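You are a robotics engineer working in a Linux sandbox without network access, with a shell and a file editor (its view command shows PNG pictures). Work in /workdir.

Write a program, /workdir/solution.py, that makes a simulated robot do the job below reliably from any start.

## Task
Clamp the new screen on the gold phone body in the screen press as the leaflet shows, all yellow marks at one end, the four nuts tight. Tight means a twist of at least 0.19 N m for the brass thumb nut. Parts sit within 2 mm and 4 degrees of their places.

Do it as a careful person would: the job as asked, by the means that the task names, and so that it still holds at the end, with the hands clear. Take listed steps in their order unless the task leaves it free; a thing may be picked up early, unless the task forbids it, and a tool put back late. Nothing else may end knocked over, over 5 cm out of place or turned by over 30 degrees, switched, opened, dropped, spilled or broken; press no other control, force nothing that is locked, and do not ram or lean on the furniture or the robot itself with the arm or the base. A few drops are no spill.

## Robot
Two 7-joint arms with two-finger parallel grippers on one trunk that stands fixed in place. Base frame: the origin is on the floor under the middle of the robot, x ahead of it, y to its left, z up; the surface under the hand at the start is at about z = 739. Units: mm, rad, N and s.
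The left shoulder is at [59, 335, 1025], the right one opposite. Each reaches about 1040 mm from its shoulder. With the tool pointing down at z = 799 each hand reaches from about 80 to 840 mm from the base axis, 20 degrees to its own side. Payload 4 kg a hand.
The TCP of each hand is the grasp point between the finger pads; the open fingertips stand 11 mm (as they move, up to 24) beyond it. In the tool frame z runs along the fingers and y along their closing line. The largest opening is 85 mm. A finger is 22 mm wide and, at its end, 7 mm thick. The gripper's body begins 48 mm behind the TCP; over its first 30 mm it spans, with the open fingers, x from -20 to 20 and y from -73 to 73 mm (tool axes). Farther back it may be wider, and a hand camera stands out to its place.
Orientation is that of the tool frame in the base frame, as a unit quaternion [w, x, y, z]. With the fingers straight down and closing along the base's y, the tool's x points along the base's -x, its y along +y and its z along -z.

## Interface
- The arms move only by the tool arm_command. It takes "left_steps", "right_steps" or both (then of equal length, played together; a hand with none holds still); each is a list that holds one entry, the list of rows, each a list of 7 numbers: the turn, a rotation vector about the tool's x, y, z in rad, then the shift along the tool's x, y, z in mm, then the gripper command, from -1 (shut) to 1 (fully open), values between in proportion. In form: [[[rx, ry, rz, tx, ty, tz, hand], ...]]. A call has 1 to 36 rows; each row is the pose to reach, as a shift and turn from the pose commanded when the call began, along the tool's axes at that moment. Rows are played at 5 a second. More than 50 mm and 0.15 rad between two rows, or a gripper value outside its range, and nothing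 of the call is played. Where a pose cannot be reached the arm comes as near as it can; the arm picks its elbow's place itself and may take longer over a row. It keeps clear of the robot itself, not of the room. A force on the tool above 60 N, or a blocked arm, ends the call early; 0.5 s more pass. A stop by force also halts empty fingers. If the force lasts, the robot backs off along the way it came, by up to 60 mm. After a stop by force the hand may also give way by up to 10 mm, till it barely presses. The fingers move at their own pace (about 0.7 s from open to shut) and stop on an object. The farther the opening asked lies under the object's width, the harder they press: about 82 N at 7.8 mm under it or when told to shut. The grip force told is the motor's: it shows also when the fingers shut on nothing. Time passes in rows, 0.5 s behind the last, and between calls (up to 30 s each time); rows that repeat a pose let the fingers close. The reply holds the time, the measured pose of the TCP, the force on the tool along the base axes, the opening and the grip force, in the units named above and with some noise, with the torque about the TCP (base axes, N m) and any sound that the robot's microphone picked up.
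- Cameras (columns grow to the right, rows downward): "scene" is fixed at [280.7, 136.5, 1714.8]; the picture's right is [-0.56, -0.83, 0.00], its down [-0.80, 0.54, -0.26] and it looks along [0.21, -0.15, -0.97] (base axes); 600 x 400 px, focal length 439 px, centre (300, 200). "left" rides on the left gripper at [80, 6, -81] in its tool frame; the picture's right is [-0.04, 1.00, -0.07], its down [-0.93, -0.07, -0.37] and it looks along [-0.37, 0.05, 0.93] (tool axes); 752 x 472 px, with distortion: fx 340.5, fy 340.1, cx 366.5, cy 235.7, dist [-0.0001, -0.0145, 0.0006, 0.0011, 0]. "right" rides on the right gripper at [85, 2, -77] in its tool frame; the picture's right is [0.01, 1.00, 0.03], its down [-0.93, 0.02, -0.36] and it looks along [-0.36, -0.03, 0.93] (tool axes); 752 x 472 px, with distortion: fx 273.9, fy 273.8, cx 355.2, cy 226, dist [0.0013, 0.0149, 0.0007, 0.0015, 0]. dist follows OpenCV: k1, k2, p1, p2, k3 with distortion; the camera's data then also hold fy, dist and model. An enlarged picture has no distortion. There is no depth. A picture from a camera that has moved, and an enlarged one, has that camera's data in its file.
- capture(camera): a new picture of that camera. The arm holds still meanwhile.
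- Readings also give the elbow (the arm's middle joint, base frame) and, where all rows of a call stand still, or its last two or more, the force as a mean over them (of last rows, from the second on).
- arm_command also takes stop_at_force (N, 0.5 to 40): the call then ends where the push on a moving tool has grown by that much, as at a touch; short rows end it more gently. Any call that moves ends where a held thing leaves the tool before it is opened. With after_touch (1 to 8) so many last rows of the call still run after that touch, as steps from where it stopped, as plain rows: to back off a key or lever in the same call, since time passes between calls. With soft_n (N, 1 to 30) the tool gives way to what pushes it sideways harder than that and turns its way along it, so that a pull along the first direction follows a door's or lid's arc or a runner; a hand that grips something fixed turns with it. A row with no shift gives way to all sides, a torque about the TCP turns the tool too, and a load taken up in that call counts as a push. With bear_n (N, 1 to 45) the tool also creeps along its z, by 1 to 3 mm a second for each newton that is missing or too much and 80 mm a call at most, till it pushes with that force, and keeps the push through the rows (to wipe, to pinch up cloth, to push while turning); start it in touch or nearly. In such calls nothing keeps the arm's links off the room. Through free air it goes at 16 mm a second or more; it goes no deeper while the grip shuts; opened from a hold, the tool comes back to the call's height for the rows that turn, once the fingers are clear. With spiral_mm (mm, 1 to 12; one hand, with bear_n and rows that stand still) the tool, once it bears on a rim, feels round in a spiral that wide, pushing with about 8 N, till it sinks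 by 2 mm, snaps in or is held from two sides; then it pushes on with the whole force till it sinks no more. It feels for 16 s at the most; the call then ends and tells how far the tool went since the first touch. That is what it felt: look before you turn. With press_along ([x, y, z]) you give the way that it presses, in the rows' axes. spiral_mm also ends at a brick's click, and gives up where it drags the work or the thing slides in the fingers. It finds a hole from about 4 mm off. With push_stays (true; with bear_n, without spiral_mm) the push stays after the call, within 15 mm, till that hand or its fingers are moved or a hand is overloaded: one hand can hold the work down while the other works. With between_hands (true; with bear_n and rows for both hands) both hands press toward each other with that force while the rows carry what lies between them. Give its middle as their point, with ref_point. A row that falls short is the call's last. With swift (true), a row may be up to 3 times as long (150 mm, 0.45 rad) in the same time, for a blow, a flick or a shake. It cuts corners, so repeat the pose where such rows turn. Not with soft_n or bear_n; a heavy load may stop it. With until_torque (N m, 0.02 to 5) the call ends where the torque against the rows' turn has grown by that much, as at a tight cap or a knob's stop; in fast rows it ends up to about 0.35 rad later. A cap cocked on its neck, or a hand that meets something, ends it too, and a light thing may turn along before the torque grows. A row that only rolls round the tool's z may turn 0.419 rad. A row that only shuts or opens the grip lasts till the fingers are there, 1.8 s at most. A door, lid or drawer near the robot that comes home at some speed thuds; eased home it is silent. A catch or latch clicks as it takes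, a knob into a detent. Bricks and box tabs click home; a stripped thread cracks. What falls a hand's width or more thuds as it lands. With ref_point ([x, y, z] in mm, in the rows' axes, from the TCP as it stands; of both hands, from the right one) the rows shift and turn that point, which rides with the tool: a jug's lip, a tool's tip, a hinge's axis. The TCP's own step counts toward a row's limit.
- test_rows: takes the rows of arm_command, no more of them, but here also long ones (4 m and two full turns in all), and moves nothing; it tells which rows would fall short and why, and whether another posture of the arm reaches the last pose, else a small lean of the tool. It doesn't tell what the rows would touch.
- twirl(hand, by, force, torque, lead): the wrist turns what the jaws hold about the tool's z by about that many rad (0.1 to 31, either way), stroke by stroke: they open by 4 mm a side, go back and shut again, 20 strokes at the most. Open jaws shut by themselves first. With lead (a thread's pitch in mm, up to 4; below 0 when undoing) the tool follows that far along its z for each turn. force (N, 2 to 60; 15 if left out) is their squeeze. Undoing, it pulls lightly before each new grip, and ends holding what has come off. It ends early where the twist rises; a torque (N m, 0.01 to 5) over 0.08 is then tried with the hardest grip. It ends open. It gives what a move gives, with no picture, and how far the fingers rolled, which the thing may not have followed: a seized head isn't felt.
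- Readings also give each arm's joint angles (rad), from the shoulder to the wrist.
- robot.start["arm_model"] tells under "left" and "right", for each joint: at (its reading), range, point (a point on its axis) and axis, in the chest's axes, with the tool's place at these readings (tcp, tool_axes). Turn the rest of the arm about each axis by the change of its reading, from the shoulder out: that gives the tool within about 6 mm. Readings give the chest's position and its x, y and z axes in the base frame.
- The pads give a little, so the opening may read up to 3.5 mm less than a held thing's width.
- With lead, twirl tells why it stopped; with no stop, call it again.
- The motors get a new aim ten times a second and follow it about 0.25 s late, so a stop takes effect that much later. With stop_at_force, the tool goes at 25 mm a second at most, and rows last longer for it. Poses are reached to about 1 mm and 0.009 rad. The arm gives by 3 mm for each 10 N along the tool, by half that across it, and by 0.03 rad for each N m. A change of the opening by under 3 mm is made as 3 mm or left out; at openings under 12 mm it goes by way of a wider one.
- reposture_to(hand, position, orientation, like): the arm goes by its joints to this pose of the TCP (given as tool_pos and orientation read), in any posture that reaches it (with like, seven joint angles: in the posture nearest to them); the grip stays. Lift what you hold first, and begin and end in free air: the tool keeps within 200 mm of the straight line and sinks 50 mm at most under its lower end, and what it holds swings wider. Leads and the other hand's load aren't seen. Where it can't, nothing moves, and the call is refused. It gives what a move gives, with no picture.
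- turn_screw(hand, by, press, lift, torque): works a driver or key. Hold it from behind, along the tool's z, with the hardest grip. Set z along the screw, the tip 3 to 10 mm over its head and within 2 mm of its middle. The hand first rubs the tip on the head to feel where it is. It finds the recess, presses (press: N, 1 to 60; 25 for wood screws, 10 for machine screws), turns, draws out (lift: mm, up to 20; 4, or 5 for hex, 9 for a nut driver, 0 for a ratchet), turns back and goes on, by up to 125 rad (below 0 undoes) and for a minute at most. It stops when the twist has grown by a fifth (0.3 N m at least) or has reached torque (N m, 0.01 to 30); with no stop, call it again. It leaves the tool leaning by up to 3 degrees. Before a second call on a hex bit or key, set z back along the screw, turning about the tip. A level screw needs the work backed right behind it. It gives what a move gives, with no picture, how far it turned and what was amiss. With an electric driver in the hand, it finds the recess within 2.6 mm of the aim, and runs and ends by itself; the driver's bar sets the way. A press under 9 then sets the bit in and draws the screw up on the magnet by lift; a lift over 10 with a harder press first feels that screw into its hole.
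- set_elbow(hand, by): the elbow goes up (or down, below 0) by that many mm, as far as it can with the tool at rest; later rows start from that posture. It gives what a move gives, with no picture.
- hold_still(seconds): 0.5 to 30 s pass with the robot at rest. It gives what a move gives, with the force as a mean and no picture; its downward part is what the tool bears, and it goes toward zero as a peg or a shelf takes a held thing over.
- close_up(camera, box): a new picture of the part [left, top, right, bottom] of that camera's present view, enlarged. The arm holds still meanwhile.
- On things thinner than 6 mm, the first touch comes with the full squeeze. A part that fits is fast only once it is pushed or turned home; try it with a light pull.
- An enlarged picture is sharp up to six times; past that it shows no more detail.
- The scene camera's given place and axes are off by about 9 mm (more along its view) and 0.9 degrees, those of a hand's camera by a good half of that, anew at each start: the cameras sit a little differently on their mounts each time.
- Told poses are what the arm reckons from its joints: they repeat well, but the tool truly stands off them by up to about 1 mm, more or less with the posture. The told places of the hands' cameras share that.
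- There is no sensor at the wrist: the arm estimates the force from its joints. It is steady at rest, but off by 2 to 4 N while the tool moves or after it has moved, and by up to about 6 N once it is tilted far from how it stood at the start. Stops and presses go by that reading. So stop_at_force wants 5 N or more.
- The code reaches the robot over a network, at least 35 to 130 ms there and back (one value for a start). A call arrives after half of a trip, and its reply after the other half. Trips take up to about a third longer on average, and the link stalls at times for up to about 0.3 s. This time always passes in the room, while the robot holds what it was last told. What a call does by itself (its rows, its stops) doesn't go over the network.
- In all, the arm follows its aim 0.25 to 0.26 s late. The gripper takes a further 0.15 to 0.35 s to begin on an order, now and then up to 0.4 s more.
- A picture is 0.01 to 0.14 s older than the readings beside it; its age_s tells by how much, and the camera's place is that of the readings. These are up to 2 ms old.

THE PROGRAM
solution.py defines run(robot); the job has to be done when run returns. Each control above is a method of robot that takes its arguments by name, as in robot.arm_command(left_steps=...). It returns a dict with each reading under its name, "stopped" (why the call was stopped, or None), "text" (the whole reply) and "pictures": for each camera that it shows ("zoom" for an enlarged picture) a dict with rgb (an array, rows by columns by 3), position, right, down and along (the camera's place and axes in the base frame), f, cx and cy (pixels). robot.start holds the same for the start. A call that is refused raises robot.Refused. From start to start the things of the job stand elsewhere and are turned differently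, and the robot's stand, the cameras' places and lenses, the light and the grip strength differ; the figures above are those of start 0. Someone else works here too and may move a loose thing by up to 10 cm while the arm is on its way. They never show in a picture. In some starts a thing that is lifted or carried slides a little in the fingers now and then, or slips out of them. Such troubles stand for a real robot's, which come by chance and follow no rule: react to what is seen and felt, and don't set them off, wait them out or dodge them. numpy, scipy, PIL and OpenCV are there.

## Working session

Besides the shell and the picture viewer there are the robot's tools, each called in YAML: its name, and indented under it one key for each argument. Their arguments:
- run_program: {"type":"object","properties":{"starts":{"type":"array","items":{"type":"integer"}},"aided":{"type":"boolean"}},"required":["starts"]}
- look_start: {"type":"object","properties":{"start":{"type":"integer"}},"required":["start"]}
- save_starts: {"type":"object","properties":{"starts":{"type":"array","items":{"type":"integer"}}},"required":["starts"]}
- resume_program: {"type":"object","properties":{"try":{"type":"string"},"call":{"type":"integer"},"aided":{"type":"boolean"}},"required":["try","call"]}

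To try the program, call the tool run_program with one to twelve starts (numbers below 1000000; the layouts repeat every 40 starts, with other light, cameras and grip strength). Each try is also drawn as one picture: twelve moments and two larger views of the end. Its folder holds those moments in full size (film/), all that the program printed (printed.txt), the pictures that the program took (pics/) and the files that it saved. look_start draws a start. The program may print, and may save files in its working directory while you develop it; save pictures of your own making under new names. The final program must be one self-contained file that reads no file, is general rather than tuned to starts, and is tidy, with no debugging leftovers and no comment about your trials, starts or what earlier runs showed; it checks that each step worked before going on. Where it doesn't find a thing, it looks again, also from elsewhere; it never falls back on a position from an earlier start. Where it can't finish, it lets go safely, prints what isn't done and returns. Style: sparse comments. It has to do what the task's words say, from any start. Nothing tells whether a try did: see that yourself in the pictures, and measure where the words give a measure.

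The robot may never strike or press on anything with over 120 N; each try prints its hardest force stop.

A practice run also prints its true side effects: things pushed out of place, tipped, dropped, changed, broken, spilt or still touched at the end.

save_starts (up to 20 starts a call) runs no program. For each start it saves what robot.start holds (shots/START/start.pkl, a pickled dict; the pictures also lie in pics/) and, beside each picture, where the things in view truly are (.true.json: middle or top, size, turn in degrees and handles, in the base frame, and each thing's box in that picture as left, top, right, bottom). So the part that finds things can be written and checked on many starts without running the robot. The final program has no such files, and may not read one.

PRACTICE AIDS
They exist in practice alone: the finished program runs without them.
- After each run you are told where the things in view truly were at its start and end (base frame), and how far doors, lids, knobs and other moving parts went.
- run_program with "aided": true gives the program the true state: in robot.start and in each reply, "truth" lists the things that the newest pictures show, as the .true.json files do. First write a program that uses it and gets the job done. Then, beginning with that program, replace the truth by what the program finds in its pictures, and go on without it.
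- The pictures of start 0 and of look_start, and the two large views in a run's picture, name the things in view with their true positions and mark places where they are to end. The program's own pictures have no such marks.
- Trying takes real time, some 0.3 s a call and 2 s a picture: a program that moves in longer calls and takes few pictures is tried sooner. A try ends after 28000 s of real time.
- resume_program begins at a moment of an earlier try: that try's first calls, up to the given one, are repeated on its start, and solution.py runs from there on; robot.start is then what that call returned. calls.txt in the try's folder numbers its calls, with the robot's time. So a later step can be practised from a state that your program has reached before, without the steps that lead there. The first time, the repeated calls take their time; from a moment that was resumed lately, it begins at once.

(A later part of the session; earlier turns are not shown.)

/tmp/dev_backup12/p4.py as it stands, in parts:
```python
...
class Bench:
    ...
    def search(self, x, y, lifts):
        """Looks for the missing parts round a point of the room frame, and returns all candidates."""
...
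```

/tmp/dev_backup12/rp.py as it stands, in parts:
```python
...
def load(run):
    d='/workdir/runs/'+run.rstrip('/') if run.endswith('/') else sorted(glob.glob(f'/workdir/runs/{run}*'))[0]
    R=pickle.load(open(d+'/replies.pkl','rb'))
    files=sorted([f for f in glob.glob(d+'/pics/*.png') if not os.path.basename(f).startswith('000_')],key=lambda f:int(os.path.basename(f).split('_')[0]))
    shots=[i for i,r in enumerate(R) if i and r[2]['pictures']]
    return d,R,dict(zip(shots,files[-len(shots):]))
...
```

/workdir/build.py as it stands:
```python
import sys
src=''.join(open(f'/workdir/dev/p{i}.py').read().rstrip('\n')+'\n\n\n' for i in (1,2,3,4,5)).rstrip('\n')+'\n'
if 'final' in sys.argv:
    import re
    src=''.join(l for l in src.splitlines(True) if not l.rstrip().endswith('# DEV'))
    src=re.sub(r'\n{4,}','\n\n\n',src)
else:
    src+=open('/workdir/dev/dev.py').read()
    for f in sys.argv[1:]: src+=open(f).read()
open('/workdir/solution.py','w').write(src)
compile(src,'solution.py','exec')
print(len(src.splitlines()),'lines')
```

run_program:
  starts: [400004,410006,420007,430009,440011,450012,460014,470018,480023,490029,500033,510038]

```text
start 400004: the program ran to its end; ended at 808 s after 386 calls; force stops 0; side effects: none; picture: runs/046_start400004/film.png
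truly, at the start (base frame, mm): green mould end middle [655.0, -16.0, 766.0], turned 176.0 degrees; blue clamp bar middle [595.0, 209.0, 763.0], turned -77.0 degrees; green mould end middle [640.0, -134.0, 766.0], turned 174.0 degrees; blue clamp bar middle [552.0, -342.0, 765.0], turned 89.0 degrees; gold phone body middle [537.0, 97.0, 765.0], turned 80.0 degrees; new white screen middle [626.0, 101.0, 763.0], turned 96.0 degrees; orange foam pad middle [505.0, -245.0, 763.0], turned -96.0 degrees; black pressure plate middle [593.0, -246.0, 765.0], turned 102.0 degrees; brass thumb nut middle [550.0, 251.0, 761.0], turned -117.0 degrees; brass thumb nut middle [617.0, 252.0, 761.0], turned -65.0 degrees; brass thumb nut middle [505.0, -389.0, 761.0], turned 18.0 degrees; brass thumb nut middle [581.0, -395.0, 761.0], turned -76.0 degrees; green radio board middle [495.0, -509.0, 763.0], turned -85.0 degrees; blue contact plate middle [421.0, -515.0, 763.0], turned -85.0 degrees; screen press middle [546.0, -71.0, 782.0], turned -96.0 degrees; grey job board middle [574.0, -74.0, 755.0], turned -96.0 degrees
truly, at the end (base frame, mm): green mould end middle [551.0, -10.0, 779.0], turned 84.0 degrees; blue clamp bar middle [541.0, -101.0, 800.0], turned -96.0 degrees; green mould end middle [536.0, -129.0, 779.0], turned -97.0 degrees; blue clamp bar middle [548.0, -37.0, 800.0], turned 83.0 degrees; gold phone body middle [544.0, -70.0, 776.0], turned -97.0 degrees; new white screen middle [544.0, -70.0, 781.0], turned -97.0 degrees; orange foam pad middle [543.0, -69.0, 785.0], turned -97.0 degrees; black pressure plate middle [543.0, -70.0, 792.0], turned 83.0 degrees; brass thumb nut middle [493.0, -96.0, 811.0], turned -82.0 degrees; brass thumb nut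 middle [594.0, -44.0, 811.0], turned -2.0 degrees; brass thumb nut middle [587.0, -106.0, 811.0], turned 160.0 degrees; brass thumb nut middle [500.0, -33.0, 811.0], turned 107.0 degrees; blue contact plate middle [421.0, -515.0, 763.0], turned -85.0 degrees; green radio board middle [495.0, -509.0, 763.0], turned -85.0 degrees; test fixture middle [451.0, -640.0, 772.0], turned -85.0 degrees; beige job board middle [474.0, -637.0, 756.0], turned -85.0 degrees
Trying the bar again: it is not where it was

start 410006: the program ran to its end; ended at 820 s after 380 calls; force stops 0; side effects: none; picture: runs/046_start410006/film.png
truly, at the start (base frame, mm): green mould end middle [659.0, 116.0, 756.0], turned 21.0 degrees; blue clamp bar middle [535.0, 329.0, 756.0], turned 96.0 degrees; green mould end middle [652.0, 16.0, 756.0], turned 1.0 degrees; blue clamp bar middle [582.0, -216.0, 756.0], turned 86.0 degrees; gold phone body middle [518.0, 234.0, 755.0], turned 80.0 degrees; new white screen middle [602.0, 232.0, 753.0], turned 94.0 degrees; orange foam pad middle [535.0, -122.0, 752.0], turned -86.0 degrees; black pressure plate middle [631.0, -125.0, 756.0], turned -101.0 degrees; brass thumb nut middle [494.0, 371.0, 751.0], turned -158.0 degrees; brass thumb nut middle [562.0, 385.0, 751.0], turned 116.0 degrees; brass thumb nut middle [533.0, -255.0, 751.0], turned -11.0 degrees; brass thumb nut middle [637.0, -268.0, 751.0], turned -72.0 degrees; screen press middle [547.0, 55.0, 773.0], turned -86.0 degrees; grey job board middle [577.0, 57.0, 745.0], turned -86.0 degrees; blue contact plate middle [536.0, -390.0, 754.0], turned -93.0 degrees; green radio board middle [613.0, -393.0, 753.0], turned -93.0 degrees
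truly, at the end (base frame, mm): green mould end middle [542.0, 118.0, 769.0], turned 94.0 degrees; blue clamp bar middle [548.0, 24.0, 791.0], turned 94.0 degrees; green mould end middle [551.0, -6.0, 769.0], turned -86.0 degrees; blue clamp bar middle [544.0, 89.0, 791.0], turned 94.0 degrees; black pressure plate middle [546.0, 56.0, 783.0], turned -86.0 degrees; brass thumb nut middle [495.0, 85.0, 802.0], turned 55.0 degrees; brass thumb nut middle [597.0, 27.0, 802.0], turned -12.0 degrees; brass thumb nut middle [500.0, 20.0, 802.0], turned -35.0 degrees; brass thumb nut middle [592.0, 92.0, 802.0], turned -95.0 degrees; blue contact plate middle [536.0, -390.0, 754.0], turned -93.0 degrees; green radio board middle [613.0, -393.0, 753.0], turned -93.0 degrees; test fixture middle [549.0, -521.0, 763.0], turned -93.0 degrees; beige job board middle [573.0, -522.0, 746.0], turned -93.0 degrees
Trying the nut again: it slipped out of the fingers
Trying the nut again: it is not where it was

start 420007: the program ran to its end; ended at 1011 s after 478 calls; force stops 0; side effects: none; picture: runs/046_start420007/film.png
truly, at the start (base frame, mm): green mould end middle [715.0, -11.0, 757.0], turned 174.0 degrees; blue clamp bar middle [646.0, 204.0, 754.0], turned 81.0 degrees; green mould end middle [711.0, -96.0, 757.0], turned -176.0 degrees; blue clamp bar middle [606.0, -339.0, 757.0], turned -93.0 degrees; gold phone body middle [592.0, 127.0, 757.0], turned 78.0 degrees; new white screen middle [680.0, 114.0, 755.0], turned -91.0 degrees; orange foam pad middle [571.0, -238.0, 753.0], turned -93.0 degrees; black pressure plate middle [655.0, -253.0, 757.0], turned -113.0 degrees; brass thumb nut middle [592.0, 274.0, 752.0], turned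 77.0 degrees; brass thumb nut middle [669.0, 255.0, 752.0], turned -119.0 degrees; brass thumb nut middle [558.0, -392.0, 752.0], turned -53.0 degrees; brass thumb nut middle [627.0, -379.0, 752.0], turned -116.0 degrees; screen press middle [606.0, -59.0, 772.0], turned -93.0 degrees; blue contact plate middle [556.0, -509.0, 755.0], turned -105.0 degrees; grey job board middle [636.0, -61.0, 747.0], turned -93.0 degrees; green radio board middle [628.0, -528.0, 755.0], turned -105.0 degrees
truly, at the end (base frame, mm): green mould end middle [602.0, -116.0, 769.0], turned -93.0 degrees; blue clamp bar middle [608.0, -30.0, 789.0], turned 87.0 degrees; green mould end middle [610.0, -2.0, 769.0], turned 87.0 degrees; blue clamp bar middle [605.0, -89.0, 789.0], turned -93.0 degrees; gold phone body middle [606.0, -59.0, 767.0], turned -93.0 degrees; new white screen middle [605.0, -59.0, 772.0], turned -94.0 degrees; orange foam pad middle [606.0, -59.0, 776.0], turned -94.0 degrees; black pressure plate middle [607.0, -58.0, 782.0], turned -94.0 degrees; brass thumb nut middle [652.0, -32.0, 800.0], turned -172.0 degrees; brass thumb nut middle [563.0, -26.0, 800.0], turned 66.0 degrees; brass thumb nut middle [560.0, -86.0, 800.0], turned 147.0 degrees; brass thumb nut middle [649.0, -91.0, 800.0], turned 102.0 degrees; green radio board middle [628.0, -528.0, 755.0], turned -105.0 degrees; beige job board middle [565.0, -640.0, 748.0], turned -105.0 degrees
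Trying the foam again: the right hand was stopped: stopped in row 1 (right hand): the held thing left the tool; the commanded pose is now the measured one
Trying the foam again: it does not sit in its place
Trying the bar again: it is not where it was
Trying the nut again: it slipped out of the fingers

start 430009: the program ran to its end; ended at 973 s after 418 calls; force stops 0; side effects: none; picture: runs/046_start430009/film.png
truly, at the start (base frame, mm): green mould end middle [714.0, 97.0, 756.0], turned 2.0 degrees; blue clamp bar middle [594.0, 319.0, 755.0], turned -87.0 degrees; green mould end middle [717.0, -8.0, 756.0], turned 2.0 degrees; blue clamp bar middle [633.0, -232.0, 755.0], turned -88.0 degrees; gold phone body middle [582.0, 218.0, 754.0], turned 92.0 degrees; new white screen middle [670.0, 220.0, 752.0], turned 89.0 degrees; orange foam pad middle [592.0, -135.0, 749.0], turned -88.0 degrees; black pressure plate middle [679.0, -133.0, 755.0], turned 92.0 degrees; brass thumb nut middle [598.0, 362.0, 750.0], turned -177.0 degrees; brass thumb nut middle [664.0, 367.0, 750.0], turned 93.0 degrees; brass thumb nut middle [618.0, -281.0, 750.0], turned 108.0 degrees; brass thumb nut middle [682.0, -289.0, 750.0], turned -68.0 degrees; screen press middle [611.0, 42.0, 773.0], turned -88.0 degrees; grey job board middle [640.0, 43.0, 744.0], turned -88.0 degrees; blue contact plate middle [602.0, -446.0, 752.0], turned -103.0 degrees; green radio board middle [675.0, -463.0, 752.0], turned -103.0 degrees
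truly, at the end (base frame, mm): green mould end middle [610.0, 108.0, 770.0], turned 92.0 degrees; blue clamp bar middle [612.0, 8.0, 793.0], turned -89.0 degrees; green mould end middle [613.0, -24.0, 770.0], turned -89.0 degrees; blue clamp bar middle [610.0, 77.0, 793.0], turned -89.0 degrees; gold phone body middle [611.0, 42.0, 767.0], turned -89.0 degrees; new white screen middle [611.0, 41.0, 773.0], turned -88.0 degrees; orange foam pad middle [611.0, 41.0, 777.0], turned -89.0 degrees; black pressure plate middle [611.0, 41.0, 784.0], turned 91.0 degrees; brass thumb nut middle [662.0, 78.0, 805.0], turned -178.0 degrees; brass thumb nut middle [663.0, 9.0, 805.0], turned 94.0 degrees; brass thumb nut middle [560.0, 7.0, 805.0], turned -170.0 degrees; brass thumb nut middle [558.0, 76.0, 805.0], turned 17.0 degrees; blue contact plate middle [602.0, -446.0, 752.0], turned -103.0 degrees; test fixture middle [592.0, -574.0, 761.0], turned -103.0 degrees; green radio board middle [675.0, -463.0, 752.0], turned -103.0 degrees; beige job board middle [615.0, -579.0, 744.0], turned -103.0 degrees

start 440011: the program ran to its end; ended at 861 s after 388 calls; force stops 0; side effects: none; picture: runs/046_start440011/film.png
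truly, at the start (base frame, mm): green mould end middle [648.0, 67.0, 752.0], turned 168.0 degrees; blue clamp bar middle [545.0, 306.0, 752.0], turned 82.0 degrees; green mould end middle [652.0, -47.0, 752.0], turned 180.0 degrees; blue clamp bar middle [568.0, -255.0, 752.0], turned -88.0 degrees; gold phone body middle [524.0, 197.0, 752.0], turned -90.0 degrees; new white screen middle [598.0, 208.0, 749.0], turned 92.0 degrees; orange foam pad middle [529.0, -156.0, 748.0], turned -88.0 degrees; black pressure plate middle [619.0, -166.0, 752.0], turned 114.0 degrees; brass thumb nut middle [516.0, 380.0, 747.0], turned -92.0 degrees; brass thumb nut middle [575.0, 377.0, 747.0], turned -101.0 degrees; brass thumb nut middle [516.0, -295.0, 747.0], turned 109.0 degrees; brass thumb nut middle [609.0, -325.0, 747.0], turned 120.0 degrees; screen press middle [546.0, 27.0, 768.0], turned -88.0 degrees; grey job board middle [574.0, 28.0, 741.0], turned -88.0 degrees; blue contact plate middle [465.0, -471.0, 750.0], turned -76.0 degrees; green radio board middle [540.0, -452.0, 750.0], turned -76.0 degrees
truly, at the end (base frame, mm): green mould end middle [545.0, 87.0, 765.0], turned 91.0 degrees; blue clamp bar middle [548.0, -5.0, 786.0], turned 91.0 degrees; green mould end middle [548.0, -33.0, 765.0], turned -88.0 degrees; blue clamp bar middle [546.0, 58.0, 786.0], turned -88.0 degrees; orange foam pad middle [547.0, 27.0, 772.0], turned -88.0 degrees; black pressure plate middle [547.0, 28.0, 778.0], turned 91.0 degrees; brass thumb nut middle [499.0, 57.0, 797.0], turned -85.0 degrees; brass thumb nut middle [593.0, 59.0, 797.0], turned -87.0 degrees; brass thumb nut middle [595.0, -3.0, 797.0], turned -174.0 degrees; brass thumb nut middle [500.0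, -6.0, 797.0], turned -143.0 degrees; blue contact plate middle [465.0, -471.0, 750.0], turned -76.0 degrees; green radio board middle [540.0, -452.0, 750.0], turned -76.0 degrees; test fixture middle [516.0, -592.0, 759.0], turned -76.0 degrees; beige job board middle [539.0, -586.0, 742.0], turned -76.0 degrees

start 450012: the program ran to its end; ended at 93 s after 52 calls; force stops 0; side effects: none; picture: runs/046_start450012/film.png
truly, at the start (base frame, mm): green mould end middle [666.0, 104.0, 755.0], turned -156.0 degrees; blue clamp bar middle [548.0, 294.0, 755.0], turned -74.0 degrees; green mould end middle [656.0, -24.0, 755.0], turned -1.0 degrees; blue clamp bar middle [585.0, -237.0, 755.0], turned 91.0 degrees; gold phone body middle [516.0, 197.0, 755.0], turned 93.0 degrees; new white screen middle [608.0, 203.0, 753.0], turned 103.0 degrees; orange foam pad middle [551.0, -148.0, 753.0], turned -85.0 degrees; black pressure plate middle [638.0, -140.0, 755.0], turned 70.0 degrees; brass thumb nut middle [497.0, 333.0, 750.0], turned 11.0 degrees; brass thumb nut middle [566.0, 351.0, 750.0], turned 173.0 degrees; brass thumb nut middle [555.0, -296.0, 750.0], turned 148.0 degrees; brass thumb nut middle [654.0, -276.0, 750.0], turned -45.0 degrees; screen press middle [559.0, 26.0, 770.0], turned -85.0 degrees; grey job board middle [588.0, 29.0, 745.0], turned -85.0 degrees; blue contact plate middle [582.0, -416.0, 754.0], turned -96.0 degrees; green radio board middle [658.0, -424.0, 754.0], turned -96.0 degrees
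truly, at the end (base frame, mm): green mould end middle [666.0, 104.0, 755.0], turned -156.0 degrees; blue clamp bar middle [548.0, 294.0, 755.0], turned -74.0 degrees; green mould end middle [656.0, -24.0, 755.0], turned -1.0 degrees; blue clamp bar middle [585.0, -237.0, 755.0], turned 91.0 degrees; gold phone body middle [516.0, 197.0, 755.0], turned 93.0 degrees; new white screen middle [608.0, 203.0, 753.0], turned 103.0 degrees; orange foam pad middle [551.0, -148.0, 753.0], turned -85.0 degrees; black pressure plate middle [638.0, -140.0, 755.0], turned 70.0 degrees; brass thumb nut middle [497.0, 333.0, 750.0], turned 11.0 degrees; brass thumb nut middle [566.0, 351.0, 750.0], turned 173.0 degrees; brass thumb nut middle [555.0, -296.0, 750.0], turned 148.0 degrees; brass thumb nut middle [654.0, -276.0, 750.0], turned -45.0 degrees; blue contact plate middle [582.0, -416.0, 754.0], turned -96.0 degrees; test fixture middle [587.0, -547.0, 763.0], turned -96.0 degrees; green radio board middle [658.0, -424.0, 754.0], turned -96.0 degrees; screen press middle [559.0, 26.0, 770.0], turned -85.0 degrees
the left hand was stopped: out of reach
the left hand was stopped: out of reach
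the left hand was stopped: out of reach
the left hand was stopped: out of reach
the left hand was stopped: out of reach
the left hand was stopped: out of reach
the left hand was stopped: out of reach
the left hand was stopped: out of reach
the left hand was stopped: out of reach
the left hand was stopped: out of reach
the left hand was stopped: out of reach
the left hand was stopped: out of reach
the left hand was stopped: out of reach
the left hand was stopped: out of reach
the left hand was stopped: out of reach
the left hand was stopped: out of reach
the left hand was stopped: out of reach
the left hand was stopped: out of reach
the left hand was stopped: out of reach
the left hand was stopped: out of reach
the left hand was stopped: out of reach
Not done, as the press could not be measured. Still to fit: mould, mould, body, screen, foam, plate, bar, bar, nut, nut, nut, nut.
The left hand is not clear, as the left hand was stopped: stopped in row 11 (left hand): the arm was blocked (upper arm on something outside); the commanded pose is now the measured one.

start 460014: the program ran to its end; ended at 967 s after 415 calls; force stops 0; side effects: none; picture: runs/046_start460014/film.png
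truly, at the start (base frame, mm): green mould end middle [761.0, 13.0, 758.0], turned 13.0 degrees; blue clamp bar middle [687.0, 236.0, 755.0], turned 86.0 degrees; green mould end middle [761.0, -97.0, 758.0], turned -5.0 degrees; blue clamp bar middle [680.0, -320.0, 758.0], turned 73.0 degrees; gold phone body middle [730.0, -246.0, 757.0], turned -89.0 degrees; new white screen middle [728.0, 145.0, 756.0], turned -87.0 degrees; orange foam pad middle [641.0, -219.0, 755.0], turned -90.0 degrees; black pressure plate middle [649.0, 143.0, 758.0], turned 91.0 degrees; brass thumb nut middle [628.0, 303.0, 753.0], turned -178.0 degrees; brass thumb nut middle [704.0, 315.0, 753.0], turned 160.0 degrees; brass thumb nut middle [649.0, -361.0, 753.0], turned -175.0 degrees; brass thumb nut middle [703.0, -392.0, 753.0], turned 127.0 degrees; screen press middle [665.0, -34.0, 774.0], turned -90.0 degrees; blue contact plate middle [670.0, -493.0, 756.0], turned -110.0 degrees; grey job board middle [694.0, -34.0, 748.0], turned -90.0 degrees
truly, at the end (base frame, mm): green mould end middle [665.0, -94.0, 771.0], turned -90.0 degrees; blue clamp bar middle [665.0, -4.0, 792.0], turned 90.0 degrees; green mould end middle [664.0, 24.0, 771.0], turned 90.0 degrees; blue clamp bar middle [664.0, -65.0, 792.0], turned 90.0 degrees; gold phone body middle [665.0, -35.0, 769.0], turned -90.0 degrees; new white screen middle [665.0, -35.0, 774.0], turned -90.0 degrees; orange foam pad middle [665.0, -35.0, 778.0], turned -90.0 degrees; black pressure plate middle [665.0, -35.0, 784.0], turned 90.0 degrees; brass thumb nut middle [618.0, -4.0, 802.0], turned -147.0 degrees; brass thumb nut middle [711.0, -3.0, 802.0], turned -169.0 degrees; brass thumb nut middle [711.0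, -66.0, 802.0], turned -7.0 degrees; brass thumb nut middle [618.0, -66.0, 802.0], turned -113.0 degrees; blue contact plate middle [670.0, -493.0, 756.0], turned -110.0 degrees
Trying the body again: it is not where it was
Trying the bar again: it is not where it was

start 470018: the program ran to its end; ended at 986 s after 458 calls; force stops 0; side effects: none; picture: runs/046_start470018/film.png
truly, at the start (base frame, mm): green mould end middle [744.0, 162.0, 761.0], turned 176.0 degrees; blue clamp bar middle [646.0, 367.0, 761.0], turned 99.0 degrees; green mould end middle [752.0, 50.0, 761.0], turned -174.0 degrees; blue clamp bar middle [685.0, -175.0, 761.0], turned 101.0 degrees; gold phone body middle [621.0, 265.0, 760.0], turned 98.0 degrees; new white screen middle [693.0, 269.0, 758.0], turned 99.0 degrees; orange foam pad middle [626.0, -85.0, 758.0], turned -87.0 degrees; black pressure plate middle [725.0, -71.0, 761.0], turned -80.0 degrees; brass thumb nut middle [603.0, 422.0, 756.0], turned 168.0 degrees; brass thumb nut middle [663.0, 421.0, 756.0], turned -133.0 degrees; brass thumb nut middle [633.0, -223.0, 756.0], turned 68.0 degrees; brass thumb nut middle [699.0, -211.0, 756.0], turned 106.0 degrees; screen press middle [641.0, 90.0, 777.0], turned -87.0 degrees; grey job board middle [671.0, 92.0, 750.0], turned -87.0 degrees
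truly, at the end (base frame, mm): green mould end middle [639.0, 150.0, 773.0], turned 93.0 degrees; blue clamp bar middle [640.0, 121.0, 795.0], turned 93.0 degrees; green mould end middle [645.0, 30.0, 773.0], turned -87.0 degrees; blue clamp bar middle [644.0, 58.0, 795.0], turned 93.0 degrees; gold phone body middle [643.0, 89.0, 771.0], turned -87.0 degrees; new white screen middle [642.0, 90.0, 776.0], turned -87.0 degrees; orange foam pad middle [642.0, 89.0, 780.0], turned -87.0 degrees; black pressure plate middle [642.0, 91.0, 787.0], turned -87.0 degrees; brass thumb nut middle [687.0, 124.0, 805.0], turned -18.0 degrees; brass thumb nut middle [690.0, 61.0, 805.0], turned 52.0 degrees; brass thumb nut middle [597.0, 56.0, 805.0], turned -26.0 degrees; brass thumb nut middle [593.0, 119.0, 805.0], turned 22.0 degrees; blue contact plate middle [602.0, -433.0, 759.0], turned -72.0 degrees; green radio board middle [675.0, -410.0, 759.0], turned -72.0 degrees
Trying the mould again: the fingers met something

start 480023: the program ran to its end; ended at 955 s after 456 calls; force stops 0; side effects: none; picture: runs/046_start480023/film.png
truly, at the start (base frame, mm): green mould end middle [660.0, -55.0, 762.0], turned -173.0 degrees; blue clamp bar middle [594.0, 188.0, 762.0], turned 82.0 degrees; green mould end middle [645.0, -149.0, 762.0], turned 168.0 degrees; blue clamp bar middle [525.0, -378.0, 762.0], turned 100.0 degrees; gold phone body middle [543.0, 107.0, 761.0], turned 82.0 degrees; new white screen middle [623.0, 86.0, 759.0], turned 77.0 degrees; orange foam pad middle [511.0, -268.0, 759.0], turned -94.0 degrees; black pressure plate middle [607.0, -267.0, 762.0], turned -90.0 degrees; brass thumb nut middle [554.0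, 260.0, 757.0], turned 36.0 degrees; brass thumb nut middle [612.0, 263.0, 757.0], turned 150.0 degrees; brass thumb nut middle [511.0, -432.0, 757.0], turned 145.0 degrees; brass thumb nut middle [586.0, -419.0, 757.0], turned -44.0 degrees; screen press middle [548.0, -87.0, 779.0], turned -94.0 degrees; grey job board middle [576.0, -90.0, 751.0], turned -94.0 degrees; blue contact plate middle [464.0, -537.0, 760.0], turned -98.0 degrees; green radio board middle [542.0, -547.0, 760.0], turned -98.0 degrees
truly, at the end (base frame, mm): green mould end middle [554.0, -24.0, 776.0], turned 86.0 degrees; blue clamp bar middle [552.0, -54.0, 798.0], turned 86.0 degrees; green mould end middle [544.0, -151.0, 776.0], turned -94.0 degrees; blue clamp bar middle [547.0, -121.0, 798.0], turned 86.0 degrees; gold phone body middle [549.0, -88.0, 773.0], turned -94.0 degrees; new white screen middle [550.0, -87.0, 779.0], turned -94.0 degrees; orange foam pad middle [549.0, -87.0, 783.0], turned -94.0 degrees; black pressure plate middle [549.0, -88.0, 790.0], turned -94.0 degrees; brass thumb nut middle [497.0, -117.0, 809.0], turned -121.0 degrees; brass thumb nut middle [601.0, -58.0, 809.0], turned -157.0 degrees; brass thumb nut middle [502.0, -51.0, 809.0], turned 98.0 degrees; brass thumb nut middle [596.0, -124.0, 809.0], turned -156.0 degrees; blue contact plate middle [464.0, -537.0, 760.0], turned -98.0 degrees; green radio board middle [542.0, -547.0, 760.0], turned -98.0 degrees; test fixture middle [466.0, -670.0, 769.0], turned -98.0 degrees; beige job board middle [490.0, -673.0, 752.0], turned -98.0 degrees
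Trying the screen again: it slipped out of the fingers
Trying the nut again: the thread did not take it
Trying the nut again: the fingers did not get hold

start 490029: the program ran to its end; ended at 1078 s after 491 calls; force stops 0; side effects: none; picture: runs/046_start490029/film.png
truly, at the start (base frame, mm): green mould end middle [691.0, -71.0, 754.0], turned -2.0 degrees; blue clamp bar middle [617.0, 148.0, 753.0], turned 94.0 degrees; green mould end middle [698.0, -178.0, 754.0], turned 167.0 degrees; blue clamp bar middle [586.0, -393.0, 753.0], turned 91.0 degrees; gold phone body middle [561.0, 53.0, 752.0], turned 89.0 degrees; new white screen middle [648.0, 53.0, 750.0], turned 93.0 degrees; orange foam pad middle [555.0, -294.0, 747.0], turned -91.0 degrees; black pressure plate middle [645.0, -296.0, 753.0], turned 89.0 degrees; brass thumb nut middle [558.0, 204.0, 748.0], turned 174.0 degrees; brass thumb nut middle [625.0, 187.0, 748.0], turned 13.0 degrees; brass thumb nut middle [573.0, -440.0, 748.0], turned -148.0 degrees; brass thumb nut middle [634.0, -435.0, 748.0], turned -178.0 degrees; green radio board middle [516.0, -590.0, 750.0], turned -63.0 degrees; screen press middle [583.0, -121.0, 771.0], turned -91.0 degrees; blue contact plate middle [448.0, -625.0, 750.0], turned -63.0 degrees; grey job board middle [613.0, -121.0, 742.0], turned -91.0 degrees
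truly, at the end (base frame, mm): green mould end middle [585.0, -54.0, 768.0], turned 89.0 degrees; blue clamp bar middle [583.0, -155.0, 791.0], turned 89.0 degrees; green mould end middle [583.0, -186.0, 768.0], turned -91.0 degrees; blue clamp bar middle [585.0, -86.0, 791.0], turned 89.0 degrees; gold phone body middle [584.0, -121.0, 765.0], turned -91.0 degrees; new white screen middle [584.0, -121.0, 771.0], turned -91.0 degrees; orange foam pad middle [583.0, -119.0, 775.0], turned -91.0 degrees; black pressure plate middle [583.0, -119.0, 782.0], turned 89.0 degrees; brass thumb nut middle [532.0, -85.0, 803.0], turned -92.0 degrees; brass thumb nut middle [636.0, -86.0, 803.0], turned 146.0 degrees; brass thumb nut middle [635.0, -155.0, 803.0], turned -125.0 degrees; brass thumb nut middle [531.0, -154.0, 803.0], turned -7.0 degrees; blue contact plate middle [448.0, -625.0, 750.0], turned -63.0 degrees; green radio board middle [516.0, -590.0, 750.0], turned -63.0 degrees; beige job board middle [546.0, -720.0, 743.0], turned -63.0 degrees
Trying the bar again: it slipped out of the fingers
Trying the nut again: the thread did not take it
Trying the nut again: the thread did not take it
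Trying the nut again: the thread did not take it

start 500033: the program ran to its end; ended at 971 s after 427 calls; force stops 0; side effects: none; picture: runs/046_start500033/film.png
truly, at the start (base frame, mm): green mould end middle [726.0, -103.0, 768.0], turned 3.0 degrees; blue clamp bar middle [652.0, 120.0, 767.0], turned 86.0 degrees; green mould end middle [707.0, -206.0, 768.0], turned -6.0 degrees; blue clamp bar middle [600.0, -414.0, 767.0], turned -96.0 degrees; gold phone body middle [606.0, 29.0, 766.0], turned 84.0 degrees; new white screen middle [689.0, 22.0, 764.0], turned 87.0 degrees; orange foam pad middle [572.0, -315.0, 761.0], turned -96.0 degrees; black pressure plate middle [669.0, -327.0, 767.0], turned -101.0 degrees; brass thumb nut middle [613.0, 183.0, 762.0], turned -60.0 degrees; brass thumb nut middle [704.0, 161.0, 762.0], turned 113.0 degrees; brass thumb nut middle [551.0, -473.0, 762.0], turned 48.0 degrees; brass thumb nut middle [636.0, -474.0, 762.0], turned -31.0 degrees; blue contact plate middle [532.0, -570.0, 765.0], turned -95.0 degrees; green radio board middle [612.0, -577.0, 765.0], turned -95.0 degrees; screen press middle [612.0, -145.0, 785.0], turned -96.0 degrees; grey job board middle [640.0, -148.0, 756.0], turned -96.0 degrees
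truly, at the end (base frame, mm): green mould end middle [606.0, -211.0, 781.0], turned -96.0 degrees; blue clamp bar middle [610.0, -180.0, 804.0], turned 85.0 degrees; green mould end middle [619.0, -80.0, 781.0], turned 84.0 degrees; blue clamp bar middle [616.0, -112.0, 804.0], turned -96.0 degrees; new white screen middle [613.0, -145.0, 785.0], turned -95.0 degrees; black pressure plate middle [613.0, -144.0, 796.0], turned -96.0 degrees; brass thumb nut middle [564.0, -106.0, 816.0], turned 47.0 degrees; brass thumb nut middle [667.0, -116.0, 816.0], turned -124.0 degrees; brass thumb nut middle [558.0, -175.0, 816.0], turned -141.0 degrees; brass thumb nut middle [660.0, -184.0, 816.0], turned 162.0 degrees; blue contact plate middle [532.0, -570.0, 765.0], turned -95.0 degrees; green radio board middle [612.0, -577.0, 765.0], turned -95.0 degrees; test fixture middle [540.0, -707.0, 775.0], turned -95.0 degrees; beige job board middle [565.0, -709.0, 757.0], turned -95.0 degrees; white boot stick middle [496.0, -839.0, 776.0], turned -95.0 degrees; red press cover middle [552.0, -844.0, 773.0], turned -95.0 degrees

start 510038: the program ran to its end; ended at 951 s after 431 calls; force stops 0; side effects: none; picture: runs/046_start510038/film.png
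truly, at the start (base frame, mm): green mould end middle [751.0, 52.0, 752.0], turned 10.0 degrees; blue clamp bar middle [656.0, 280.0, 751.0], turned 92.0 degrees; green mould end middle [748.0, -57.0, 752.0], turned 179.0 degrees; blue clamp bar middle [635.0, -283.0, 751.0], turned 75.0 degrees; gold phone body middle [613.0, 183.0, 751.0], turned 73.0 degrees; new white screen middle [718.0, 181.0, 749.0], turned 93.0 degrees; orange foam pad middle [617.0, -183.0, 748.0], turned -91.0 degrees; black pressure plate middle [715.0, -183.0, 751.0], turned -89.0 degrees; brass thumb nut middle [622.0, 324.0, 746.0], turned 33.0 degrees; brass thumb nut middle [711.0, 325.0, 746.0], turned 100.0 degrees; brass thumb nut middle [608.0, -324.0, 746.0], turned 151.0 degrees; brass thumb nut middle [690.0, -351.0, 746.0], turned -36.0 degrees; screen press middle [646.0, 0.0, 769.0], turned -91.0 degrees; grey job board middle [675.0, -1.0, 740.0], turned -91.0 degrees; blue contact plate middle [611.0, -475.0, 749.0], turned -105.0 degrees; green radio board middle [686.0, -495.0, 749.0], turned -105.0 degrees
truly, at the end (base frame, mm): green mould end middle [649.0, 65.0, 766.0], turned 89.0 degrees; blue clamp bar middle [649.0, 34.0, 789.0], turned 88.0 degrees; green mould end middle [646.0, -66.0, 766.0], turned -92.0 degrees; blue clamp bar middle [647.0, -35.0, 789.0], turned 88.0 degrees; gold phone body middle [648.0, 0.0, 763.0], turned -92.0 degrees; new white screen middle [648.0, -1.0, 769.0], turned -91.0 degrees; orange foam pad middle [648.0, -1.0, 773.0], turned -92.0 degrees; black pressure plate middle [648.0, -2.0, 780.0], turned -92.0 degrees; brass thumb nut middle [597.0, 35.0, 800.0], turned -19.0 degrees; brass thumb nut middle [699.0,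 32.0, 800.0], turned -150.0 degrees; brass thumb nut middle [697.0, -36.0, 800.0], turned 14.0 degrees; brass thumb nut middle [595.0, -33.0, 800.0], turned 139.0 degrees; blue contact plate middle [611.0, -475.0, 749.0], turned -105.0 degrees; test fixture middle [595.0, -606.0, 758.0], turned -105.0 degrees; green radio board middle [686.0, -495.0, 749.0], turned -105.0 degrees; beige job board middle [618.0, -612.0, 741.0], turned -105.0 degrees
Trying the nut again: the thread did not take it
```

View /workdir/runs/046_start450012/film.png

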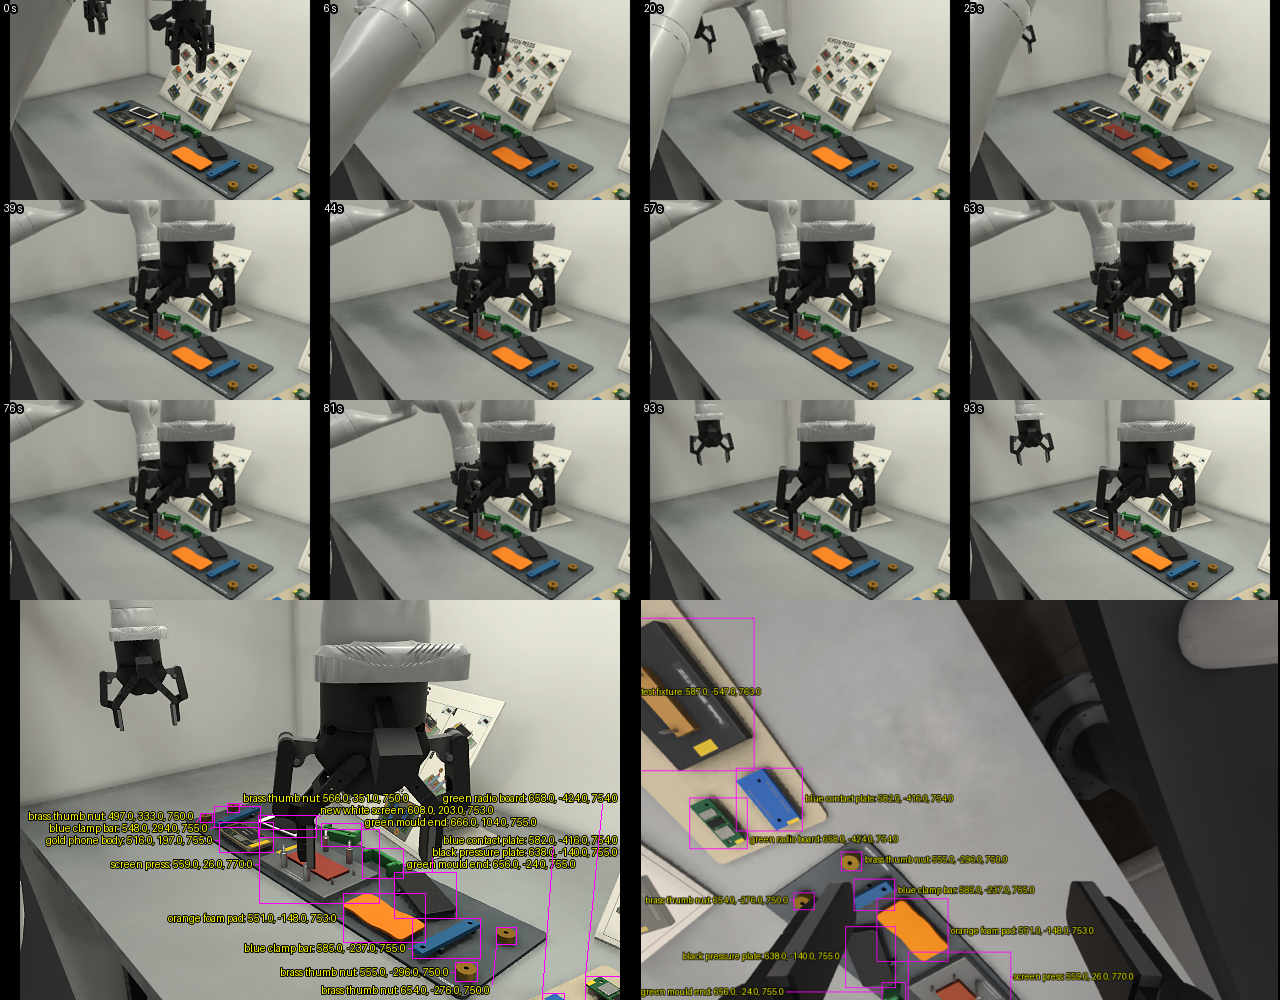

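```bash
cd /workdir && cat runs/046_start450012/calls.txt | tr '\n' ';'; ls -d runs/*start12 runs/*start52; python build.py
```

```text
1 4.0 s arm_command;2 6.0 s arm_command;3 6.1 s close_up;4 8.1 s arm_command;5 8.2 s close_up;6 11.7 s arm_command;7 11.7 s capture;8 16.6 s arm_command;9 16.6 s capture;10 20.1 s arm_command;11 20.2 s close_up;12 22.4 s arm_command;13 22.5 s capture;14 25.3 s arm_command;15 25.4 s capture;16 27.0 s arm_command;17 27.1 s capture;18 31.0 s arm_command;19 34.0 s arm_command;20 35.4 s arm_command;21 38.6 s arm_command;22 38.7 s capture;23 42.2 s arm_command;24 43.1 s arm_command;25 44.1 s arm_command;26 45.9 s arm_command;27 46.0 s close_up;28 50.2 s arm_command;29 52.9 s arm_command;30 53.6 s arm_command;31 54.6 s arm_command;32 57.2 s arm_command;33 57.3 s capture;34 60.7 s arm_command;35 61.7 s arm_command;36 62.7 s arm_command;37 64.5 s arm_command;38 64.5 s close_up;39 68.8 s arm_command;40 71.2 s arm_command;41 72.0 s arm_command;42 73.0 s arm_command;43 75.6 s arm_command;44 75.6 s capture;45 79.2 s arm_command;46 80.2 s arm_command;47 81.2 s arm_command;48 82.9 s arm_command;49 83.0 s close_up;50 87.3 s arm_command;51 89.8 s arm_command;52 93.3 s arm_command;runs/019_start12
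runs/024_start12
1791 lines
ls: cannot access 'runs/*start52': No such file or directory
```

```bash
cd /workdir && cat /tmp/cap.py; echo '_S["cap"] = 110' > /tmp/cap.py; python build.py /tmp/cap.py
```

```text
_S["cap"]=3200;_S["seed"]=5
1792 lines
```

run_program:
  starts: [450012]
  aided: true

```text
start 450012: the program ran to its end; ended at 92 s after 52 calls; force stops 0; side effects: none; picture: runs/047_start450012/film.png
truly, at the start (base frame, mm): green mould end middle [666.0, 104.0, 755.0], turned -156.0 degrees; blue clamp bar middle [548.0, 294.0, 755.0], turned -74.0 degrees; green mould end middle [656.0, -24.0, 755.0], turned -1.0 degrees; blue clamp bar middle [585.0, -237.0, 755.0], turned 91.0 degrees; gold phone body middle [516.0, 197.0, 755.0], turned 93.0 degrees; new white screen middle [608.0, 203.0, 753.0], turned 103.0 degrees; orange foam pad middle [551.0, -148.0, 753.0], turned -85.0 degrees; black pressure plate middle [638.0, -140.0, 755.0], turned 70.0 degrees; brass thumb nut middle [497.0, 333.0, 750.0], turned 11.0 degrees; brass thumb nut middle [566.0, 351.0, 750.0], turned 173.0 degrees; brass thumb nut middle [555.0, -296.0, 750.0], turned 148.0 degrees; brass thumb nut middle [654.0, -276.0, 750.0], turned -45.0 degrees; screen press middle [559.0, 26.0, 770.0], turned -85.0 degrees; grey job board middle [588.0, 29.0, 745.0], turned -85.0 degrees; blue contact plate middle [582.0, -416.0, 754.0], turned -96.0 degrees; green radio board middle [658.0, -424.0, 754.0], turned -96.0 degrees
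truly, at the end (base frame, mm): green mould end middle [666.0, 104.0, 755.0], turned -156.0 degrees; blue clamp bar middle [548.0, 294.0, 755.0], turned -74.0 degrees; green mould end middle [656.0, -24.0, 755.0], turned -1.0 degrees; blue clamp bar middle [585.0, -237.0, 755.0], turned 91.0 degrees; gold phone body middle [516.0, 197.0, 755.0], turned 93.0 degrees; new white screen middle [608.0, 203.0, 753.0], turned 103.0 degrees; orange foam pad middle [551.0, -148.0, 753.0], turned -85.0 degrees; black pressure plate middle [638.0, -140.0, 755.0], turned 70.0 degrees; brass thumb nut middle [497.0, 333.0, 750.0], turned 11.0 degrees; brass thumb nut middle [566.0, 351.0, 750.0], turned 173.0 degrees; brass thumb nut middle [555.0, -296.0, 750.0], turned 148.0 degrees; brass thumb nut middle [654.0, -276.0, 750.0], turned -45.0 degrees; blue contact plate middle [582.0, -416.0, 754.0], turned -96.0 degrees; test fixture middle [587.0, -547.0, 763.0], turned -96.0 degrees; green radio board middle [658.0, -424.0, 754.0], turned -96.0 degrees; beige job board middle [611.0, -549.0, 746.0], turned -96.0 degrees
the left hand was stopped: out of reach
the left hand was stopped: out of reach
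the left hand was stopped: out of reach
the left hand was stopped: out of reach
the left hand was stopped: out of reach
the left hand was stopped: out of reach
the left hand was stopped: out of reach
the left hand was stopped: out of reach
the left hand was stopped: out of reach
the left hand was stopped: out of reach
the left hand was stopped: out of reach
the left hand was stopped: out of reach
the left hand was stopped: out of reach
the left hand was stopped: out of reach
the left hand was stopped: out of reach
the left hand was stopped: out of reach
the left hand was stopped: out of reach
the left hand was stopped: out of reach
the left hand was stopped: out of reach
the left hand was stopped: out of reach
the left hand was stopped: out of reach
Not done, as the press could not be measured. Still to fit: mould, mould, body, screen, foam, plate, bar, bar, nut, nut, nut, nut.
The left hand is not clear, as the left hand was stopped: stopped in row 14 (left hand): the arm was blocked; the commanded pose is now the measured one.
  52   92.4 end: real 62 cpu 4 retries 0
```

```bash
cd /workdir && python - <<'EOF'
import sys; sys.path.insert(0,'dev')
from rp import load
import numpy as np
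np.set_printoptions(precision=2,suppress=True,linewidth=200)
d,R,F=load('047')
print([ (j) for j in R[0][2]['arm_model']['left']['range']])
for i,(n,k,r) in enumerate(R):
    if (n=='start' or 'left_steps' in k) and (i<33 or i>49):
        print(i,len(k.get('left_steps',[[]])[0]),r['left_tool_pos'],r['left_joint angles'],r['left_elbow'],[l[:420] for l in r['text'].split('\n') if l and not l.startswith(('left_','right_','chest','time')) and 'allow a turn' not in l] if n!='start' else '')
EOF
```

```text
[[-3.05433, 3.05433], [-2.19911, 2.19911], [-3.05433, 3.05433], [0.03491, 2.53073], [-3.05433, 3.05433], [-2.04204, 2.04204], [-3.05433, 3.05433]]
0 0 [472.5, 268.5, 1069.2] [2.424, -0.817, 1.379, 1.51, 0.815, 1.752, 2.199] [295.1, 521.2, 1317.0] 
1 13 [360.0, 394.3, 988.3] [1.723, -0.616, 1.372, 2.014, 0.625, 1.323, 1.262] [106.1, 564.0, 1372.0] []
19 14 [562.1, 84.1, 972.0] [3.06, -1.134, 1.644, 0.958, 0.949, 1.833, 1.876] [438.1, 349.0, 1209.1] ['left hand out of reach, approached as far as the arm can: row 11 (row 11: joint 1 at its end (1 is at the shoulder); short by 27.0 mm and 0.07 rad)']
20 8 [563.7, 61.9, 925.1] [3.063, -1.145, 1.663, 1.19, 1.096, 1.653, 1.737] [440.2, 347.9, 1205.1] ['left hand out of reach, approached as far as the arm can: row 3 (row 3: joint 1 at its end (1 is at the shoulder); short by 8.0 mm and 0.035 rad)']
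21 12 [566.1, 67.0, 847.0] [2.901, -1.173, 1.81, 1.421, 1.004, 1.246, 0.707] [437.9, 409.1, 1193.0] []
23 21 [544.0, 29.5, 855.7] [3.058, -1.223, 1.655, 1.504, 1.335, 1.456, -1.18] [453.1, 351.0, 1174.0] ['left hand out of reach, approached as far as the arm can: row 14 (row 14: joint 1 at its end (1 is at the shoulder); short by 5.0 mm and 0.122 rad)']
24 19 [544.5, 29.2, 857.4] [3.056, -1.297, 1.543, 1.515, 1.429, 1.553, -1.274] [462.8, 352.9, 1145.0] ['left hand out of reach, approached as far as the arm can: row 2 (row 2: joint 1 at its end (1 is at the shoulder); short by 7.0 mm and 0.105 rad)']
25 13 [545.3, 28.3, 858.3] [3.058, -1.218, 1.649, 1.518, 1.354, 1.456, -1.293] [452.1, 350.1, 1176.1] ['left hand out of reach, approached as far as the arm can: row 2 (row 2: joint 1 at its end (1 is at the shoulder); short by 8.0 mm and 0.14 rad)']
26 6 [496.7, 35.8, 878.4] [3.023, -1.079, 1.653, 1.946, 1.58, 1.347, -1.66] [427.1, 362.1, 1229.1] []
28 22 [559.0, 39.4, 877.5] [3.06, -1.225, 1.651, 1.285, 1.173, 1.55, 0.799] [454.2, 349.9, 1172.9] ['left hand out of reach, approached as far as the arm can: row 18 (row 18: joint 1 at its end (1 is at the shoulder); short by 3.0 mm and 0.087 rad)']
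29 13 [598.3, 46.1, 851.9] [3.06, -1.36, 1.644, 0.951, 1.035, 1.621, 1.758] [470.0, 352.0, 1119.0] ['left hand out of reach, approached as far as the arm can: row 9 (row 9: joint 1 at its end (1 is at the shoulder); short by 8.0 mm and 0.122 rad)']
30 6 [598.2, 46.0, 852.8] [3.06, -1.372, 1.611, 0.951, 1.065, 1.639, 1.747] [470.9, 352.1, 1114.2] ['left hand out of reach, approached as far as the arm can: row 1 (row 1: joint 1 at its end (1 is at the shoulder); short by 16.0 mm and 0.052 rad)']
31 9 [595.6, 45.5, 852.7] [3.06, -1.377, 1.573, 0.997, 1.131, 1.646, 1.719] [471.0, 351.9, 1112.1] ['left hand out of reach, approached as far as the arm can: row 2 (row 2: joint 1 at its end (1 is at the shoulder); short by 7.0 mm and 0.087 rad)']
32 10 [566.5, 68.4, 847.1] [2.889, -1.257, 1.681, 1.414, 1.117, 1.347, 0.646] [449.1, 417.1, 1161.0] []
50 22 [558.9, 39.3, 877.1] [3.061, -1.229, 1.649, 1.285, 1.178, 1.553, 0.812] [454.0, 349.0, 1172.0] ['left hand out of reach, approached as far as the arm can: row 18 (row 18: joint 1 at its end (1 is at the shoulder); short by 2.0 mm and 0.087 rad)']
51 13 [597.9, 47.0, 850.8] [3.061, -1.339, 1.707, 0.935, 0.97, 1.602, 1.805] [468.1, 350.2, 1127.9] ['left hand out of reach, approached as far as the arm can: row 9 (row 9: joint 1 at its end (1 is at the shoulder); short by 7.0 mm and 0.105 rad)']
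52 14 [365.9, 386.4, 983.5] [1.792, -0.716, 1.321, 2.021, 0.702, 1.375, 0.906] [129.1, 592.9, 1346.1] ['the left upper arm leant on something, up to 24 N', 'stops so far: 1', 'stopped in row 14 (left hand): the arm was blocked; the commanded pose is now the measured one']
```

```bash
cd /workdir && cat > /tmp/post.py <<'EOF'
import glob,pickle,re,sys,numpy as np
np.set_printoptions(precision=2,suppress=True,linewidth=200)
S={}
for f in glob.glob('shots/*/start.pkl'):
    S[int(f.split('/')[1])]=pickle.load(open(f,'rb'))
for f in glob.glob('runs/*/replies.pkl'):
    n=int(re.search(r'start(\d+)',f).group(1))
    if n in S: continue
    r=pickle.load(open(f,'rb'))[0][2]
    if r.get('time')==0: S[n]=r
print(len(S))
for n in sorted(S):
    for s in('left','right'):
        q=np.array(S[n][s+'_joint angles'])
        if q[1]<0.05 or abs(q[0])>1.2 or q[5]<0.3 or abs(q[4])>1.4 or abs(q[2])>1.7 or len(sys.argv)>1: print(n,n%40,s,q,np.array(S[n][s+'_tool_pos']),np.array(S[n][s+'_elbow']))
for s in('left','right'):
    Q=np.array([S[n][s+'_joint angles'] for n in S]);print(s,np.percentile(Q,[0,5,50,95,100],axis=0))
    Q=np.array([S[n][s+'_elbow']+S[n][s+'_tool_pos'] for n in S]);print(s,np.percentile(Q,[0,5,50,95,100],axis=0))
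EOF
python /tmp/post.py
```

```text
47
450012 12 left [ 2.42 -0.82  1.38  1.51  0.81  1.75  2.2 ] [ 472.5  268.5 1069.2] [ 295.1  521.2 1317. ]
left [[-0.81 -0.82 -1.41  1.02 -0.25  1.26 -2.83]
 [-0.54  0.25 -1.05  1.23  0.08  1.3   2.27]
 [-0.06  0.46 -0.69  1.43  0.31  1.4   2.48]
 [ 0.46  0.61 -0.14  1.55  0.51  1.53  2.66]
 [ 2.42  0.63  1.38  1.6   0.81  1.75  2.88]]
left [[ 150.1   258.1  1317.    373.     19.4   976.2 ]
 [ 164.53  269.69 1370.03  418.53   78.24  995.5 ]
 [ 227.2   346.2  1403.9   496.5   155.7  1040.7 ]
 [ 294.77  471.4  1429.33  534.56  302.12 1080.11]
 [ 302.9   521.2  1435.9   539.4   362.1  1103.6 ]]
right [[-0.98  0.1  -1.61  1.3  -0.65  1.3  -2.71]
 [-0.89  0.25 -1.51  1.34 -0.48  1.33 -2.5 ]
 [-0.39  0.55 -1.    1.49  0.45  1.41  2.48]
 [ 0.6   0.73  1.09  1.62  0.7   1.55  2.62]
 [ 0.69  0.81  1.29  1.71  0.8   1.57  2.67]]
right [[  82.8  -533.9  1319.9   296.5  -585.    979.5 ]
 [ 154.64 -524.7  1342.06  417.79 -356.43  987.43]
 [ 247.   -407.1  1385.1   485.9  -231.2  1028.8 ]
 [ 279.94 -214.57 1433.43  526.42 -147.07 1095.65]
 [ 306.1  -170.   1443.    558.9   -86.8  1101.6 ]]
```

save_starts:
  starts: [52,92,132,172,212,600,601,602,603,604,605,606,607,608,609,610,611,612,613,614]

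```text
shots/52: start.pkl, pics/000_scene.true.json, pics/000_right.true.json, pics/000_left.true.json
shots/92: start.pkl, pics/000_scene.true.json, pics/000_right.true.json, pics/000_left.true.json
shots/132: start.pkl, pics/000_scene.true.json, pics/000_right.true.json, pics/000_left.true.json
shots/172: start.pkl, pics/000_scene.true.json, pics/000_right.true.json, pics/000_left.true.json
shots/212: start.pkl, pics/000_scene.true.json, pics/000_right.true.json, pics/000_left.true.json
shots/600: start.pkl, pics/000_scene.true.json, pics/000_right.true.json, pics/000_left.true.json
shots/601: start.pkl, pics/000_scene.true.json, pics/000_right.true.json, pics/000_left.true.json
shots/602: start.pkl, pics/000_scene.true.json, pics/000_right.true.json, pics/000_left.true.json
shots/603: start.pkl, pics/000_scene.true.json, pics/000_right.true.json, pics/000_left.true.json
shots/604: start.pkl, pics/000_scene.true.json, pics/000_right.true.json, pics/000_left.true.json
shots/605: start.pkl, pics/000_scene.true.json, pics/000_right.true.json, pics/000_left.true.json
shots/606: start.pkl, pics/000_scene.true.json, pics/000_right.true.json, pics/000_left.true.json
shots/607: start.pkl, pics/000_scene.true.json, pics/000_right.true.json, pics/000_left.true.json
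shots/608: start.pkl, pics/000_scene.true.json, pics/000_right.true.json, pics/000_left.true.json
shots/609: start.pkl, pics/000_scene.true.json, pics/000_right.true.json, pics/000_left.true.json
shots/610: start.pkl, pics/000_scene.true.json, pics/000_right.true.json, pics/000_left.true.json
shots/611: start.pkl, pics/000_scene.true.json, pics/000_right.true.json, pics/000_left.true.json
shots/612: start.pkl, pics/000_scene.true.json, pics/000_right.true.json, pics/000_left.true.json
shots/613: start.pkl, pics/000_scene.true.json, pics/000_right.true.json, pics/000_left.true.json
shots/614: start.pkl, pics/000_scene.true.json, pics/000_right.true.json, pics/000_left.true.json
```

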